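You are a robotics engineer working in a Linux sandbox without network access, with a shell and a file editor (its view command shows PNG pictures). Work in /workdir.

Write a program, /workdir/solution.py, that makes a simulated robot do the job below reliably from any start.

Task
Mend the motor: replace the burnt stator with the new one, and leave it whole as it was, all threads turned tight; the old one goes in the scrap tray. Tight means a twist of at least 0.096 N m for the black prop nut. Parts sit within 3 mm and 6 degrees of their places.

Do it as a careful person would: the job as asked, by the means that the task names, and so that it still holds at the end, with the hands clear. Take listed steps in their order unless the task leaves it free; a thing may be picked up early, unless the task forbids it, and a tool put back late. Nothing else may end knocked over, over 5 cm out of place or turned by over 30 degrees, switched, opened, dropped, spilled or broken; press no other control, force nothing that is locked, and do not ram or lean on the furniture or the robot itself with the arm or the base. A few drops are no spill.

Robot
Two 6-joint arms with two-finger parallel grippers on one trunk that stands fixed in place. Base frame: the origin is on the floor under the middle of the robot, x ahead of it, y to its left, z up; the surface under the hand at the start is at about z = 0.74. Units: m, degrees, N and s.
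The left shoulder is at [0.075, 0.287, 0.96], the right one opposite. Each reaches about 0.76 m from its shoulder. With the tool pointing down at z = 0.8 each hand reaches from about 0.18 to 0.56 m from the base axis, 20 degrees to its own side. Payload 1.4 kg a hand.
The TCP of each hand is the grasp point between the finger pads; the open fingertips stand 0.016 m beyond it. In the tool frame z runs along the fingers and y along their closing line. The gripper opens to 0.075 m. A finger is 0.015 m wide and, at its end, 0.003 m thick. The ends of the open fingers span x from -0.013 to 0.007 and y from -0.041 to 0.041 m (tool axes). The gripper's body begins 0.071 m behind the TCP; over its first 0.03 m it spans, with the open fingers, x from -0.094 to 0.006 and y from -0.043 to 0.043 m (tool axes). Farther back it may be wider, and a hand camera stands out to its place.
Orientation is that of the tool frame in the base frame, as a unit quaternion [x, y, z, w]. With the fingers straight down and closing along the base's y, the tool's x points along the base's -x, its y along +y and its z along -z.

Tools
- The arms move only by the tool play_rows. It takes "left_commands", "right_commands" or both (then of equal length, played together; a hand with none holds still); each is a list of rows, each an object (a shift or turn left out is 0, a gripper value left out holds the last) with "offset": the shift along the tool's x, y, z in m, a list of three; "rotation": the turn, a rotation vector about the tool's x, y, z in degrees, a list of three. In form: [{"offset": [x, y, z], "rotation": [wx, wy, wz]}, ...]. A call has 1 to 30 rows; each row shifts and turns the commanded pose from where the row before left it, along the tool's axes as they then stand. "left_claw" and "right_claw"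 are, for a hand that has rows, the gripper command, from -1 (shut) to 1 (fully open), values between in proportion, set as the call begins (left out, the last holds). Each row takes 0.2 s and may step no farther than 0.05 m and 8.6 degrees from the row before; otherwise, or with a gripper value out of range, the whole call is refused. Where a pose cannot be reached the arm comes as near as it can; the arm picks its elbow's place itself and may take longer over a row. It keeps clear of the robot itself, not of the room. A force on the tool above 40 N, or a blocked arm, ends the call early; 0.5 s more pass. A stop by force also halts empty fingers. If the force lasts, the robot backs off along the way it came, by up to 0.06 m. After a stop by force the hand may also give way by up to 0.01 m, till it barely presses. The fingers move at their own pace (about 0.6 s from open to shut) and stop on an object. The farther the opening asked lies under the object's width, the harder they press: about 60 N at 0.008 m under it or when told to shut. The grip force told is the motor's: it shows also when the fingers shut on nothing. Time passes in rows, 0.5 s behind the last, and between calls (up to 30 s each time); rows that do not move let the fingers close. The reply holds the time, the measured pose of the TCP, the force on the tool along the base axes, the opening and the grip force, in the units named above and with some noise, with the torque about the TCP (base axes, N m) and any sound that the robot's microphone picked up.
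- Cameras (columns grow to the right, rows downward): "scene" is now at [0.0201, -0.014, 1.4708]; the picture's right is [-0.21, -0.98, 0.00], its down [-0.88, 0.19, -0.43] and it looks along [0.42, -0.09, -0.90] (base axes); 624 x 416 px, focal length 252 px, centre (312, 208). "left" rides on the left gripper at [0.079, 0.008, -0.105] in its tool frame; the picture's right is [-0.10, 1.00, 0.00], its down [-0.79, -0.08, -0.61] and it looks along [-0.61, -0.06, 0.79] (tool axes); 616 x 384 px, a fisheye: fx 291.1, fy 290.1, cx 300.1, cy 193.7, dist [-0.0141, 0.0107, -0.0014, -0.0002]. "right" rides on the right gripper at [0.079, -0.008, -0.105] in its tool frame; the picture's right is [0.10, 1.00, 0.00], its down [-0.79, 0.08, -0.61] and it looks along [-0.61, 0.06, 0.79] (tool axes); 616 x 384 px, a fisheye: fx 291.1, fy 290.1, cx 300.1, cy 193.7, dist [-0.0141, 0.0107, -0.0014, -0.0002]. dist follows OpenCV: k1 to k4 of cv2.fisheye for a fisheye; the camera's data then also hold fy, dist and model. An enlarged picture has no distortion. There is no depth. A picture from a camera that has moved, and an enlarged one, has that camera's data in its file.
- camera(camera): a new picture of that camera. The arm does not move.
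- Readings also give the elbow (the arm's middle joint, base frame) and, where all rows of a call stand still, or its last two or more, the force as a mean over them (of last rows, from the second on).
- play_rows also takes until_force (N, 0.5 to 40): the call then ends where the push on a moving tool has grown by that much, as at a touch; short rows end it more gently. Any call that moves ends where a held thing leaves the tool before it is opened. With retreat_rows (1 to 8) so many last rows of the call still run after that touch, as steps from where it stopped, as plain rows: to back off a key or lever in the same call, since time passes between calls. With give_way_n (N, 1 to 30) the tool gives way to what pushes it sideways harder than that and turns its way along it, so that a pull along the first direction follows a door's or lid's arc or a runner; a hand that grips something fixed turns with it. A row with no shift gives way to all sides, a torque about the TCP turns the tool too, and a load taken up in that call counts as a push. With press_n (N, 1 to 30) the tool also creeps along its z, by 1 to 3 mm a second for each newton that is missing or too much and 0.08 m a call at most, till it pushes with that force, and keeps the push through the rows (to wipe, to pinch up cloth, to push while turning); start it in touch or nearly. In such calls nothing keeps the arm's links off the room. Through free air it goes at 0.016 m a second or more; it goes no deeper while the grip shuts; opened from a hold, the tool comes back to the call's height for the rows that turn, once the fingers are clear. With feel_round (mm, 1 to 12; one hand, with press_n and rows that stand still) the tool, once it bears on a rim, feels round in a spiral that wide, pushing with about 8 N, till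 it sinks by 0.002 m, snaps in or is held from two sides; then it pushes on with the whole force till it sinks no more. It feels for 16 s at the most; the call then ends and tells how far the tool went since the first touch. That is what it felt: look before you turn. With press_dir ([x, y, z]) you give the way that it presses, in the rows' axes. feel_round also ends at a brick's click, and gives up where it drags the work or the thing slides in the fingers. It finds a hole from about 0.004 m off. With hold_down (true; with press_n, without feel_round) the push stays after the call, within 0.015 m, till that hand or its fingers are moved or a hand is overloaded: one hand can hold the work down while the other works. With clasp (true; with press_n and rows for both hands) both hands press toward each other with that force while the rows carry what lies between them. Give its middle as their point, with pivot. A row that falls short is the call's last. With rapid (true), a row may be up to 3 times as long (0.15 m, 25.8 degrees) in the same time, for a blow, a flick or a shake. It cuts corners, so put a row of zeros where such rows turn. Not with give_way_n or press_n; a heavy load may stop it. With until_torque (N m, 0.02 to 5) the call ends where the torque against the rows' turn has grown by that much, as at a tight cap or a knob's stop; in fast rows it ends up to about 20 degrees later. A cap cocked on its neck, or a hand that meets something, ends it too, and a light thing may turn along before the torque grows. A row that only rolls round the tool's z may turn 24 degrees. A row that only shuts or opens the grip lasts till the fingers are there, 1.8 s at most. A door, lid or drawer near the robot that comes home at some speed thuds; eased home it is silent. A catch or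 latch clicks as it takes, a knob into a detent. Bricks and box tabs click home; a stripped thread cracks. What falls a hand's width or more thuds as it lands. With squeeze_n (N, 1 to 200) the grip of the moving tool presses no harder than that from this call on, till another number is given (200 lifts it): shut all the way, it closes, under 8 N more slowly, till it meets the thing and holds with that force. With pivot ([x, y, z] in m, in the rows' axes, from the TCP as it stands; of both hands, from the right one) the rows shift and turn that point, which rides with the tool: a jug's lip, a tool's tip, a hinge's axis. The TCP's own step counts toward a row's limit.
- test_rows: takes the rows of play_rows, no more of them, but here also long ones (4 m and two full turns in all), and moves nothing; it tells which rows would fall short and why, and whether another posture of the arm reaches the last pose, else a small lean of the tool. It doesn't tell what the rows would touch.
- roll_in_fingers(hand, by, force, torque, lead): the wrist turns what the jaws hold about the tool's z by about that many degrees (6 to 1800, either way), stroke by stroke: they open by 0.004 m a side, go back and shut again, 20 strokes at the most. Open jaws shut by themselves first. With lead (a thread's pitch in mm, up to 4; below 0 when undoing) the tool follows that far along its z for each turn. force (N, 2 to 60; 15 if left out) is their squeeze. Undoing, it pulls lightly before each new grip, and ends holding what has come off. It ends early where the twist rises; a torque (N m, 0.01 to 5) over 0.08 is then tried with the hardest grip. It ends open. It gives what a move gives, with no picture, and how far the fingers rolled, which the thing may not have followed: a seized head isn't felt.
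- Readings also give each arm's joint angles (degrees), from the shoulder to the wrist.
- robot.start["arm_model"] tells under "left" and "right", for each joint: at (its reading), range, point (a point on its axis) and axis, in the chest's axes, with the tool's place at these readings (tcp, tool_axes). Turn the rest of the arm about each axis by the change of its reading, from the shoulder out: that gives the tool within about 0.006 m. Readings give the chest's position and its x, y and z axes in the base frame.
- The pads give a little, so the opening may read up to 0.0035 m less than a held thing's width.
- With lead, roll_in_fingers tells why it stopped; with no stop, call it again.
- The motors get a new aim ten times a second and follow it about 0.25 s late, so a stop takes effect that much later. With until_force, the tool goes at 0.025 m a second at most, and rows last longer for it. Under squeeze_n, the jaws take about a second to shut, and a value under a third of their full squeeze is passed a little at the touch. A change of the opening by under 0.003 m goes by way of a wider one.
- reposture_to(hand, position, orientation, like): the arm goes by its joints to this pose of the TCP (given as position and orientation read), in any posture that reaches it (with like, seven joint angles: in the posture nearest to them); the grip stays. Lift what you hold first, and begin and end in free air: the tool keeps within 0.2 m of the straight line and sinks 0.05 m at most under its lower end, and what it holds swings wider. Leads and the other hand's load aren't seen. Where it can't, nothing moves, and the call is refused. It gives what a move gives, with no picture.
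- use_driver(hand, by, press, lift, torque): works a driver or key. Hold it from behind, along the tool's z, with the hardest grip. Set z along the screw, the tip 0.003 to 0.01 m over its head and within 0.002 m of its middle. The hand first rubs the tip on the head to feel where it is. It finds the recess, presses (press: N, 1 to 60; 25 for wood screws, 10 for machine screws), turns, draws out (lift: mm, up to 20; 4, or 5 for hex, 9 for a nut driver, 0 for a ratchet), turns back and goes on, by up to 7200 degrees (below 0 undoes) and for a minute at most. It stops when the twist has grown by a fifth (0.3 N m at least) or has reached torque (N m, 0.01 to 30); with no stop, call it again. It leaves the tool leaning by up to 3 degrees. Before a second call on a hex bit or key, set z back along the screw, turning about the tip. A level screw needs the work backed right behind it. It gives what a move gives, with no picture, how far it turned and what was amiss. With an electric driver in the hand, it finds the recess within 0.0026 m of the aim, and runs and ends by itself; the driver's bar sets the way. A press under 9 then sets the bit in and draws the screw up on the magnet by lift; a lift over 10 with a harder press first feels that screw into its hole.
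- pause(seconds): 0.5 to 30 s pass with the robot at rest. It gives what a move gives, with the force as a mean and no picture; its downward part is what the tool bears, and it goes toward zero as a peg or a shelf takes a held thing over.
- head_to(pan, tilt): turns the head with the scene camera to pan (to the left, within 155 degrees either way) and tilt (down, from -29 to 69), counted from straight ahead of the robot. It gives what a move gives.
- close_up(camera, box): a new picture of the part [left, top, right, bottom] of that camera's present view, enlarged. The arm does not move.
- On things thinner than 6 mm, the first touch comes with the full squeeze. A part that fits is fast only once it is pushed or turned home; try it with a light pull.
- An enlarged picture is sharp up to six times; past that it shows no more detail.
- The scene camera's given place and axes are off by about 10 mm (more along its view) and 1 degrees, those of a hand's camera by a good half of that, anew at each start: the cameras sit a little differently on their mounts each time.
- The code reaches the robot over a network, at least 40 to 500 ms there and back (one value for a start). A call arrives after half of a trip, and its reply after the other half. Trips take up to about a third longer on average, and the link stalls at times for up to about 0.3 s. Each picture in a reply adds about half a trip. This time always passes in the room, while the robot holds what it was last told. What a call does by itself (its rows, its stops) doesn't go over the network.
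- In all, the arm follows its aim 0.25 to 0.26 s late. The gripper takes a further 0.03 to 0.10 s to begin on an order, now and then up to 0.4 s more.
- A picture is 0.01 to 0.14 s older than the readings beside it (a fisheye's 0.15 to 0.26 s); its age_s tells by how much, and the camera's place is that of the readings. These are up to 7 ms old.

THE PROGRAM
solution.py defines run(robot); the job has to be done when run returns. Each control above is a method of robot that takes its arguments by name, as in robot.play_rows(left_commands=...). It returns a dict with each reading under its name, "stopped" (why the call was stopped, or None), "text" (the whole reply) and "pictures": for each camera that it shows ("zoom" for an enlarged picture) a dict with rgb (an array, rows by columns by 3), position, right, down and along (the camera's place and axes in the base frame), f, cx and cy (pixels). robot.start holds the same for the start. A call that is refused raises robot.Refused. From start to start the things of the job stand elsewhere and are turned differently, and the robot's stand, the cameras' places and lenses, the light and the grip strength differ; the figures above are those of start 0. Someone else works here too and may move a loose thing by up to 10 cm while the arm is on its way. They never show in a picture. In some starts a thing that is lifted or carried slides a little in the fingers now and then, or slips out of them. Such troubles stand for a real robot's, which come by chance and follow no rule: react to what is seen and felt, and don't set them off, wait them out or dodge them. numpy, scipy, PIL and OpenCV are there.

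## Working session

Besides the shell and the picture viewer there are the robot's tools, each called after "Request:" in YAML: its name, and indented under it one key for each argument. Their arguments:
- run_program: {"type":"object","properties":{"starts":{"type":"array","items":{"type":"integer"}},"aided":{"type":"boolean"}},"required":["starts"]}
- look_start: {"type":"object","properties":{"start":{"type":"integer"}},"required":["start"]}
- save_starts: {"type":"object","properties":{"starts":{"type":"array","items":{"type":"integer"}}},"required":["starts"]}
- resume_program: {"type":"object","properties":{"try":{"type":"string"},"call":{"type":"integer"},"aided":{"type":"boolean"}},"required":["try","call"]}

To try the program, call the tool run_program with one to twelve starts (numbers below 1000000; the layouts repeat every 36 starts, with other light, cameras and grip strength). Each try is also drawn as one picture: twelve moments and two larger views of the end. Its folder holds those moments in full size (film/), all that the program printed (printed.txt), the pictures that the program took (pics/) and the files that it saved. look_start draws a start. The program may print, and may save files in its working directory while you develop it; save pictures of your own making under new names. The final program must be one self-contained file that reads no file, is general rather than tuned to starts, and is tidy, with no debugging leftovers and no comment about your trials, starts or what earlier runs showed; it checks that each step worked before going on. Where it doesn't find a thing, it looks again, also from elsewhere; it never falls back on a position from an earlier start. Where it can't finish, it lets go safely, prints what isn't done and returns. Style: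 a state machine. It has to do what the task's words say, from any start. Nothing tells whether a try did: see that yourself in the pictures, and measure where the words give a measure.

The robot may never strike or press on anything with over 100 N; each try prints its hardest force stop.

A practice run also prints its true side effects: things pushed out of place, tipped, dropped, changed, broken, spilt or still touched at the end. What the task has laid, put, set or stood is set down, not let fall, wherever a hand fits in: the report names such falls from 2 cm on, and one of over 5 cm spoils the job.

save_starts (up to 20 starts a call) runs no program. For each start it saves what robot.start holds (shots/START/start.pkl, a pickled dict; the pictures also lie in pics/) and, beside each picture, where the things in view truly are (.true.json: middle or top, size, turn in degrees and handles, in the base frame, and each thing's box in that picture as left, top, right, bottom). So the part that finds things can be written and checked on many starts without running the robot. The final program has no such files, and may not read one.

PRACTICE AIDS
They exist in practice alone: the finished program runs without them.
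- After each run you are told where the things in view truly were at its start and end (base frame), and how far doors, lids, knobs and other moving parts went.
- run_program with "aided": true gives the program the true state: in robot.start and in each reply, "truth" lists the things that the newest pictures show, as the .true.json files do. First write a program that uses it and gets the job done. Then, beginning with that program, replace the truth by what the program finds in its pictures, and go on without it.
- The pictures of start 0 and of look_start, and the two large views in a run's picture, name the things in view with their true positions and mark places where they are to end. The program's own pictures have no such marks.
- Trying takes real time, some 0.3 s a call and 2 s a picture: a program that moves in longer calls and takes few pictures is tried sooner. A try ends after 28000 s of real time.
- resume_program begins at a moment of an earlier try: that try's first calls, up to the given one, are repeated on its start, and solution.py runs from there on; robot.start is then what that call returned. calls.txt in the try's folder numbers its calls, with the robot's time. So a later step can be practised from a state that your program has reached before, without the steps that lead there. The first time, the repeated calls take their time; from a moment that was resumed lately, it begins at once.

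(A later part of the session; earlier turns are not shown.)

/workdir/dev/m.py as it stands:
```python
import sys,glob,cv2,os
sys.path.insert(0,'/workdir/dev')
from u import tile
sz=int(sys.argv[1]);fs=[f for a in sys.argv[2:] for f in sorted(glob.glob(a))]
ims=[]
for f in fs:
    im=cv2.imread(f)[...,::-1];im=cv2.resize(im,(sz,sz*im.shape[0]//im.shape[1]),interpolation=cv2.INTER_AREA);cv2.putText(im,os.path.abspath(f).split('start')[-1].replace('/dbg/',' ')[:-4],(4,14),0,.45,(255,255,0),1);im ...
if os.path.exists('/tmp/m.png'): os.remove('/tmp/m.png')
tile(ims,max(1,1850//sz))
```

Request:
run_program:
  starts: [40,85,83,77]
  aided: true

```text
start 40: the program ran to its end; ended at 1042 s after 584 calls; force stops 0; side effects: none; picture: runs/030_start40/film.png
truly, at the start (base frame, m): motor test stand middle [0.491, -0.136, 0.798], turned -116.0 degrees; stator middle [0.376, -0.014, 0.748], turned 26.0 degrees; motor bell middle [0.491, -0.136, 0.805], turned -116.0 degrees; long propeller middle [0.491, -0.136, 0.821], turned -26.0 degrees; orange collar middle [0.491, -0.136, 0.83], turned -116.0 degrees; black prop nut middle [0.491, -0.136, 0.841], turned -116.0 degrees; red spinner middle [0.491, -0.136, 0.858], turned -116.0 degrees; burnt stator middle [0.491, -0.136, 0.794], turned -116.0 degrees; scrap top [0.554, 0.09, 0.744], turned -135.0 degrees; red motor arm middle [0.34, -0.47, 0.76], turned -45.0 degrees; motor leaflet middle [0.648, -0.32, 0.873], turned -122.0 degrees; scrap tray middle [0.554, 0.09, 0.752], turned -135.0 degrees; silver motor arm middle [0.296, -0.514, 0.76], turned -45.0 degrees; silver motor arm middle [0.252, -0.557, 0.76], turned -45.0 degrees
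truly, at the end (base frame, m): motor test stand middle [0.492, -0.136, 0.798], turned -116.0 degrees; stator middle [0.266, -0.229, 0.757], turned -1.0 degrees; motor bell middle [0.255, -0.128, 0.751], turned 61.0 degrees; long propeller middle [0.35, -0.198, 0.745], turned -43.0 degrees; orange collar middle [0.292, -0.057, 0.745], turned 137.0 degrees; black prop nut middle [0.356, -0.3, 0.752], turned 179.0 degrees; red spinner middle [0.308, -0.287, 0.75], turned 71.0 degrees; burnt stator middle [0.492, -0.136, 0.794], turned -116.0 degrees; scrap top [0.554, 0.09, 0.744], turned -135.0 degrees; silver motor arm middle [0.296, -0.514, 0.76], turned -45.0 degrees; red motor arm middle [0.34, -0.47, 0.76], turned -45.0 degrees; silver motor arm middle [0.252, -0.557, 0.76], turned -45.0 degrees; red motor arm middle [0.208, -0.601, 0.76], turned -45.0 degrees; blue flight controller middle [0.438, -0.577, 0.744], turned -135.0 degrees; green canopy middle [0.389, -0.641, 0.75], turned -135.0 degrees; green power board middle [0.329, -0.701, 0.748], turned -135.0 degrees
pick_up: the fingers met something on their way down beside the prop nut
pick_up: the fingers met something on their way down beside the new stator
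pick_up: the fingers shut to 0.0 mm, which is not the bell's width
pick_up: the fingers met something on their way down beside the collar
lay_down: the right arm stopped: the pose is out of reach

start 85: the program ran to its end; ended at 575 s after 319 calls; force stops 0; side effects: none; picture: runs/030_start85/film.png
truly, at the start (base frame, m): motor test stand middle [0.399, -0.198, 0.798], turned -95.0 degrees; stator middle [0.345, 0.001, 0.748], turned -134.0 degrees; motor bell middle [0.399, -0.198, 0.805], turned -95.0 degrees; long propeller middle [0.399, -0.198, 0.821], turned -5.0 degrees; orange collar middle [0.399, -0.198, 0.83], turned -95.0 degrees; black prop nut middle [0.399, -0.198, 0.841], turned -95.0 degrees; red spinner middle [0.399, -0.198, 0.858], turned -95.0 degrees; burnt stator middle [0.399, -0.198, 0.794], turned -95.0 degrees; scrap top [0.479, -0.022, 0.744], turned 94.0 degrees; red motor arm middle [0.34, -0.47, 0.76], turned -45.0 degrees; silver motor arm middle [0.296, -0.514, 0.76], turned -45.0 degrees; silver motor arm middle [0.252, -0.557, 0.76], turned -45.0 degrees; scrap tray middle [0.479, -0.022, 0.752], turned 94.0 degrees; blue flight controller middle [0.438, -0.577, 0.744], turned -135.0 degrees; red motor arm middle [0.208, -0.601, 0.76], turned -45.0 degrees
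truly, at the end (base frame, m): motor test stand middle [0.399, -0.198, 0.798], turned -95.0 degrees; stator middle [0.388, -0.039, 0.757], turned -147.0 degrees; motor bell middle [0.518, -0.124, 0.751], turned -119.0 degrees; long propeller middle [0.304, -0.161, 0.745], turned 2.0 degrees; orange collar middle [0.329, -0.315, 0.744], turned 61.0 degrees; black prop nut middle [0.369, -0.362, 0.746], turned -149.0 degrees; red spinner middle [0.352, -0.084, 0.75], turned -15.0 degrees; burnt stator middle [0.399, -0.198, 0.794], turned -95.0 degrees; scrap top [0.479, -0.022, 0.744], turned 94.0 degrees; scrap tray middle [0.479, -0.022, 0.752], turned 94.0 degrees; motor leaflet middle [0.702, -0.249, 0.873], turned -130.0 degrees
pick_up: the prop nut doesn't show where it was
survey: row 7 steps farther than a row can; nothing moved
survey: the right arm stopped: the pose is out of reach
survey: row 6 steps farther than a row can; nothing moved
survey: the right arm stopped: the pose is out of reach
survey: row 6 steps farther than a row can; nothing moved
the right arm goes on from where it stopped: it found no way there; nothing moved
survey: the right arm stopped: the pose is out of reach
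survey: row 6 steps farther than a row can; nothing moved
the right arm goes on from where it stopped: it found no way there; nothing moved
survey: the right arm stopped: the pose is out of reach
survey: row 6 steps farther than a row can; nothing moved
the right arm goes on from where it stopped: it found no way there; nothing moved
survey: the right arm stopped: the pose is out of reach
survey: row 6 steps farther than a row can; nothing moved

start 83: the program crashed; ended at 459 s after 271 calls; force stops 0; side effects: none; picture: runs/030_start83/film.png
truly, at the start (base frame, m): motor test stand middle [0.473, -0.195, 0.798], turned -126.0 degrees; stator middle [0.304, -0.213, 0.748], turned 7.0 degrees; motor bell middle [0.473, -0.195, 0.805], turned -126.0 degrees; long propeller middle [0.473, -0.195, 0.821], turned -36.0 degrees; orange collar middle [0.473, -0.195, 0.83], turned -126.0 degrees; black prop nut middle [0.473, -0.195, 0.841], turned -126.0 degrees; red spinner middle [0.473, -0.195, 0.858], turned -126.0 degrees; burnt stator middle [0.473, -0.195, 0.794], turned -126.0 degrees; scrap top [0.406, -0.061, 0.744], turned -27.0 degrees; motor leaflet middle [0.573, -0.354, 0.873], turned -137.0 degrees; scrap tray middle [0.406, -0.061, 0.752], turned -27.0 degrees; red motor arm middle [0.34, -0.54, 0.76], turned -45.0 degrees; silver motor arm middle [0.296, -0.584, 0.76], turned -45.0 degrees
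truly, at the end (base frame, m): motor test stand middle [0.473, -0.195, 0.798], turned -126.0 degrees; stator middle [0.304, -0.213, 0.748], turned 7.0 degrees; motor bell middle [0.363, -0.266, 0.751], turned -105.0 degrees; long propeller middle [0.286, -0.278, 0.745], turned -139.0 degrees; orange collar middle [0.261, -0.16, 0.744], turned -120.0 degrees; black prop nut middle [0.44, 0.034, 0.752], turned 63.0 degrees; red spinner middle [0.363, -0.16, 0.75], turned -85.0 degrees; burnt stator middle [0.473, -0.195, 0.794], turned -126.0 degrees; scrap top [0.406, -0.061, 0.744], turned -27.0 degrees; red motor arm middle [0.34, -0.54, 0.76], turned -45.0 degrees; silver motor arm middle [0.296, -0.584, 0.76], turned -45.0 degrees; silver motor arm middle [0.252, -0.628, 0.76], turned -45.0 degrees; red motor arm middle [0.208, -0.672, 0.76], turned -45.0 degrees; motor leaflet middle [0.573, -0.354, 0.873], turned -137.0 degrees; blue flight controller middle [0.439, -0.648, 0.744], turned -135.0 degrees; green canopy middle [0.389, -0.711, 0.75], turned -135.0 degrees
lay_down: the spinner is no longer in the fingers
Traceback (most recent call last):
  File "solution.py", line 1710, in run
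    XJob(Spy(robot)).run()
    ~~~~~~~~~~~~~~~~~~~~^^
  File "solution.py", line 1196, in run
    state = state()
  File "solution.py", line 1700, in choose
    f=t.lie(180); m=b.easiest(arm,t,t.frame@f,pl); m=m._replace(hold=f@m.hold,goal=m.goal@f)
                                                                     ~^~~~~~~
ValueError: matmul: Input operand 1 does not have enough dimensions (has 0, gufunc core with signature (n?,k),(k,m?)->(n?,m?) requires 1)

start 77: the program ran to its end; ended at 525 s after 286 calls; force stops 0; side effects: mr stator is still touched; picture: runs/030_start77/film.png
truly, at the start (base frame, m): motor test stand middle [0.342, -0.168, 0.798], turned -132.0 degrees; stator middle [0.401, -0.006, 0.748], turned 19.0 degrees; motor bell middle [0.342, -0.168, 0.805], turned -132.0 degrees; long propeller middle [0.342, -0.168, 0.821], turned -42.0 degrees; orange collar middle [0.342, -0.168, 0.83], turned -132.0 degrees; black prop nut middle [0.342, -0.168, 0.841], turned -132.0 degrees; red spinner middle [0.342, -0.168, 0.858], turned -132.0 degrees; burnt stator middle [0.342, -0.168, 0.794], turned -132.0 degrees; scrap top [0.47, -0.09, 0.744], turned -145.0 degrees; red motor arm middle [0.304, -0.505, 0.76], turned -45.0 degrees; silver motor arm middle [0.261, -0.549, 0.76], turned -45.0 degrees; motor leaflet middle [0.58, -0.313, 0.873], turned -139.0 degrees; scrap tray middle [0.47, -0.09, 0.752], turned -145.0 degrees; silver motor arm middle [0.217, -0.593, 0.76], turned -45.0 degrees; blue flight controller middle [0.403, -0.612, 0.744], turned -135.0 degrees; red motor arm middle [0.173, -0.637, 0.76], turned -45.0 degrees
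truly, at the end (base frame, m): motor test stand middle [0.342, -0.168, 0.798], turned -132.0 degrees; stator middle [0.367, 0.111, 0.857], turned 5.0 degrees; motor bell middle [0.258, -0.249, 0.751], turned -91.0 degrees; long propeller middle [0.273, -0.101, 0.745], turned -30.0 degrees; orange collar middle [0.359, 0.02, 0.744], turned -90.0 degrees; black prop nut middle [0.262, -0.305, 0.746], turned 173.0 degrees; red spinner middle [0.356, -0.058, 0.75], turned -15.0 degrees; burnt stator middle [0.342, -0.168, 0.794], turned -132.0 degrees; scrap top [0.47, -0.09, 0.744], turned -145.0 degrees; scrap tray middle [0.47, -0.09, 0.752], turned -145.0 degrees
pick_up: the prop nut doesn't show where it was
lay_down: row 24 steps farther than a row can; nothing moved
lay_down: the right arm stopped: the pose is out of reach
lay_down: the right arm stopped: the pose is out of reach
lay_down: the right arm stopped: the pose is out of reach
lay_down: the right arm stopped: the pose is out of reach
lay_down: the right arm stopped: the pose is out of reach
lay_down: the right arm stopped: the pose is out of reach
lay_down: the right arm stopped: the pose is out of reach
lay_down: the right arm stopped: the pose is out of reach
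lay_down: the right arm stopped: the pose is out of reach
lay_down: the right arm stopped: the pose is out of reach
```

```bash
cd /workdir/dev; for r in 40 85 83 77; do echo == $r; awk '/ tip /{f=1} f' ../runs/030_start$r/log.txt | grep -E "MOVE|TROUBLE|XX|floor|TRUTH" | awk '/TRUTH/{t=$0;next}{if(t!="")print t;t="";print}' | sed -E 's/  +/ /g; s/ goal.*//' | cut -c1-110 | head -24; done; grep -A3 -B2 "spinner is no longer" ../runs/030_start83/log.txt | cut -c1-150; grep "TRUTH red sp" ../runs/030_start83/log.txt | tail -2
```

```text
== 40
[262] MOVE prop nut right cost 2.64 lean 43 tip 0>82 yaws [61, -90]
[270] floor -0.9
[287] TRUTH black prop nut [0.357, -0.298] [0.736, 0.769] yaw 175.0 tilt 83
[289] floor -1.4
[290] TRUTH black prop nut [0.356, -0.3] [0.736, 0.768] yaw 179.0 tilt 90
[300] MOVE prop nut right cost 18.27 lean -38 tip 90>172 yaws [89, 0]
[306] TRUTH motor bell [0.403, -0.237] [0.74, 0.762] yaw -134.0 tilt 0
[306] floor 8.1
[306] TROUBLE the fingers met something on their way down beside the prop nut
[307] TRUTH motor bell [0.414, -0.237] [0.74, 0.762] yaw -136.0 tilt 0
[315] MOVE new stator right cost 2.98 lean 43 tip 0>82 yaws [7, -90]
[324] floor -0.3
[342] TRUTH stator [0.265, -0.226] [0.733, 0.783] yaw -13.0 tilt 82
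[342] floor 2.4
[344] TRUTH stator [0.266, -0.229] [0.734, 0.781] yaw -1.0 tilt 90
[351] MOVE new stator right cost 9.46 lean -38 tip 90>172 yaws [89, 60]
[356] floor 12.0
[356] TROUBLE the fingers met something on their way down beside the new stator
[360] MOVE bell right cost 2.74 lean 40 tip 0>82 yaws [30, 90]
[369] floor -0.5
[388] TRUTH motor bell [0.251, -0.158] [0.735, 0.79] yaw -25.0 tilt 81
[388] floor 2.6
[389] TRUTH motor bell [0.255, -0.128] [0.74, 0.762] yaw 61.0 tilt 180
[391] XX not seen
== 85
[260] MOVE prop nut right cost 2.86 lean -40 tip 0>82 yaws [-75, 0]
[262] TROUBLE the prop nut doesn't show where it was
[270] MOVE new stator right cost 2.80 lean 40 tip 0>82 yaws [37, 120]
[279] floor -1.0
[300] TRUTH stator [0.39, -0.04] [0.739, 0.777] yaw -87.0 tilt 83
[300] floor -1.7
[301] TRUTH stator [0.388, -0.039] [0.737, 0.778] yaw -147.0 tilt 90
[303] TROUBLE row 7 steps farther than a row can; nothing moved
[305] TROUBLE the right arm stopped: the pose is out of reach
[305] TROUBLE row 6 steps farther than a row can; nothing moved
[307] TROUBLE the right arm stopped: the pose is out of reach
[307] TROUBLE row 6 steps farther than a row can; nothing moved
[308] TROUBLE the right arm stopped: the pose is out of reach
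[308] TROUBLE row 6 steps farther than a row can; nothing moved
[309] TROUBLE the right arm stopped: the pose is out of reach
[309] TROUBLE row 6 steps farther than a row can; nothing moved
[310] TROUBLE the right arm stopped: the pose is out of reach
[310] TROUBLE row 6 steps farther than a row can; nothing moved
== 83
[236] MOVE prop nut right cost 3.93 lean 43 tip 0>82 yaws [-45, 150]
[245] floor -0.1
[263] TRUTH black prop nut [0.442, 0.035] [0.736, 0.768] yaw 88.0 tilt 81
[264] floor 1.5
== 77
[243] MOVE prop nut right cost 3.59 lean -40 tip 0>82 yaws [-75, 45]
[245] TROUBLE the prop nut doesn't show where it was
[249] MOVE new stator right cost 3.96 lean 43 tip 0>82 yaws [0, 150]
[257] floor 0.4
[264] TRUTH stator [0.4, -0.009] [0.763, 0.779] yaw 19.0 tilt 0
[265] TROUBLE row 24 steps farther than a row can; nothing moved
[265] MOVE new stator right cost 1.48 lean 44 yaws [-12, 46]
[267] TRUTH stator [0.368, 0.11] [0.73, 0.77] yaw 4.0 tilt 38
[267] TROUBLE the right arm stopped: the pose is out of reach
[267] MOVE new stator right cost 1.69 lean 44 yaws [-12, -29]
[269] TRUTH stator [0.367, 0.112] [0.834, 0.873] yaw 5.0 tilt 37
[269] TROUBLE the right arm stopped: the pose is out of reach
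[269] MOVE new stator right cost 2.22 lean 44 yaws [-12, 16]
[271] TROUBLE the right arm stopped: the pose is out of reach
[271] MOVE new stator right cost 2.38 lean 44 yaws [-12, 31]
[273] TROUBLE the right arm stopped: the pose is out of reach
[273] MOVE new stator right cost 2.40 lean 44 yaws [-12, 61]
[274] TRUTH stator [0.367, 0.111] [0.834, 0.873] yaw 5.0 tilt 37
[275] TROUBLE the right arm stopped: the pose is out of reach
[275] MOVE new stator right cost 3.06 lean 44 yaws [-12, 46]
[277] TRUTH stator [0.367, 0.11] [0.833, 0.872] yaw 5.0 tilt 37
[277] TROUBLE the right arm stopped: the pose is out of reach
[277] MOVE new stator right cost 3.07 lean 44 yaws [-12, 31]
[278] TRUTH stator [0.367, 0.111] [0.834, 0.873] yaw 5.0 tilt 37
[22]       TRUTH red spinner [0.363, -0.16] [0.74, 0.76] yaw -85.0 tilt 0
 .22 r 16  t 33.7 p [ 371.8 -153.5  819.4] lag [-0.7 -1.1  2. ] [-0.5 -0.2 -0.7] F [-0.08, 0.1, 0.63] Tz -0.01 w 0.0 44.6 heard: thud
[22] TROUBLE the spinner is no longer in the fingers
[22] STATE recover spinner cpu 6
 .23 r 1 {'right_claw': -0.573} t 34.6 p [ 372.1 -153.4  819.2] lag [-0.3 -1.   1.8] [-0.3 -0.1 -0.6] F [-1.1, -0.57, 0.45] Tz 0.0 w 16.0 0.0 
[23] STATE survey spinner cpu 6
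[20]       TRUTH red spinner [0.475, -0.195] [0.865, 0.885] yaw -127.0 tilt 0
[22]       TRUTH red spinner [0.363, -0.16] [0.74, 0.76] yaw -85.0 tilt 0
```

```bash
cd /workdir/dev; grep -B4 -A3 -m1 "steps farther" ../runs/030_start85/log.txt | cut -c1-330;  grep -B2 -A8 -m1 "steps farther" ../runs/030_start77/log.txt | cut -c1-330; python3 m.py 370 '../runs/030*/dbg/*lie_*'
```

```text
 .301 r 1 {'right_claw': 0.323} t 562.6 p [382.2 -55.  755.8] lag [-1.1 -0.8  0.8] [-0.4 -0.2  0.1] F [0.71, 1.99, -0.65] Tz 0.01 w 49.6 0.0 
 .302 r 9  t 565.2 p [383.3 -53.8 802.4] lag [-0.1  0.3 -2.6] [-0.  -0.5  0.2] F [0.22, 0.3, -0.71] Tz -0.03 w 49.6 0.0 
[303] recognise new stator q0.70 c0.12 [382.6 -64.6 755.5] d [-5.1 -0.4 -1.1] yaw 28.3 tilt 92.0
[303] STATE survey new stator cpu 24
[303] TROUBLE row 7 steps farther than a row can; nothing moved
[303] STATE recover new stator cpu 24
[303] STATE survey new stator cpu 24
 .304 r 12 {'right_claw': 1.0} t 567.5 p [360.8 -18.4 855.5] lag [-21.2  45.3  45.3] [-41.9  30.5 135.8] F [-1.9, -2.7, 0.3] Tz 0.01 w 74.6 0.0 right hand out of reach, approached as far as the arm can: row 4 (row 4: joint 4 at its end (1 is at the shoulder); short by 0.023 m and 0.0 degrees)
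[265] hold [ 0.3  0.1 11.7] [  1.  -43.7  -0.4]
[265] STATE lay_down new stator cpu 22
[265] TROUBLE row 24 steps farther than a row can; nothing moved
[265] STATE recover new stator cpu 22
[265] STATE set_aside new stator cpu 22
[265] MOVE new stator right cost 1.48 lean 44 yaws [-12, 46] goal [ 0.34  -0.305  0.74 ] 45
[265] STATE lay_down new stator cpu 22
[266]       TRUTH stator [0.369, 0.109] [0.731, 0.771] yaw 4.0 tilt 38
 .266 r 30  t 504.9 p [373.2 114.1 766.3] lag [ 28.5 424.7 -59.4] [ 38.3 -18.2 -65.1] F [-1.0, -0.3, 3.4] Tz -0.02 w 33.5 60.2 right hand out of reach, approached as far as the arm can: row 11 (row 11: the arm would meet the robot's body; short by 0.016 m and 5.0 degrees)
[267]       TRUTH stator [0.368, 0.11] [0.73, 0.77] yaw 4.0 tilt 38
[267] TROUBLE the right arm stopped: the pose is out of reach
```

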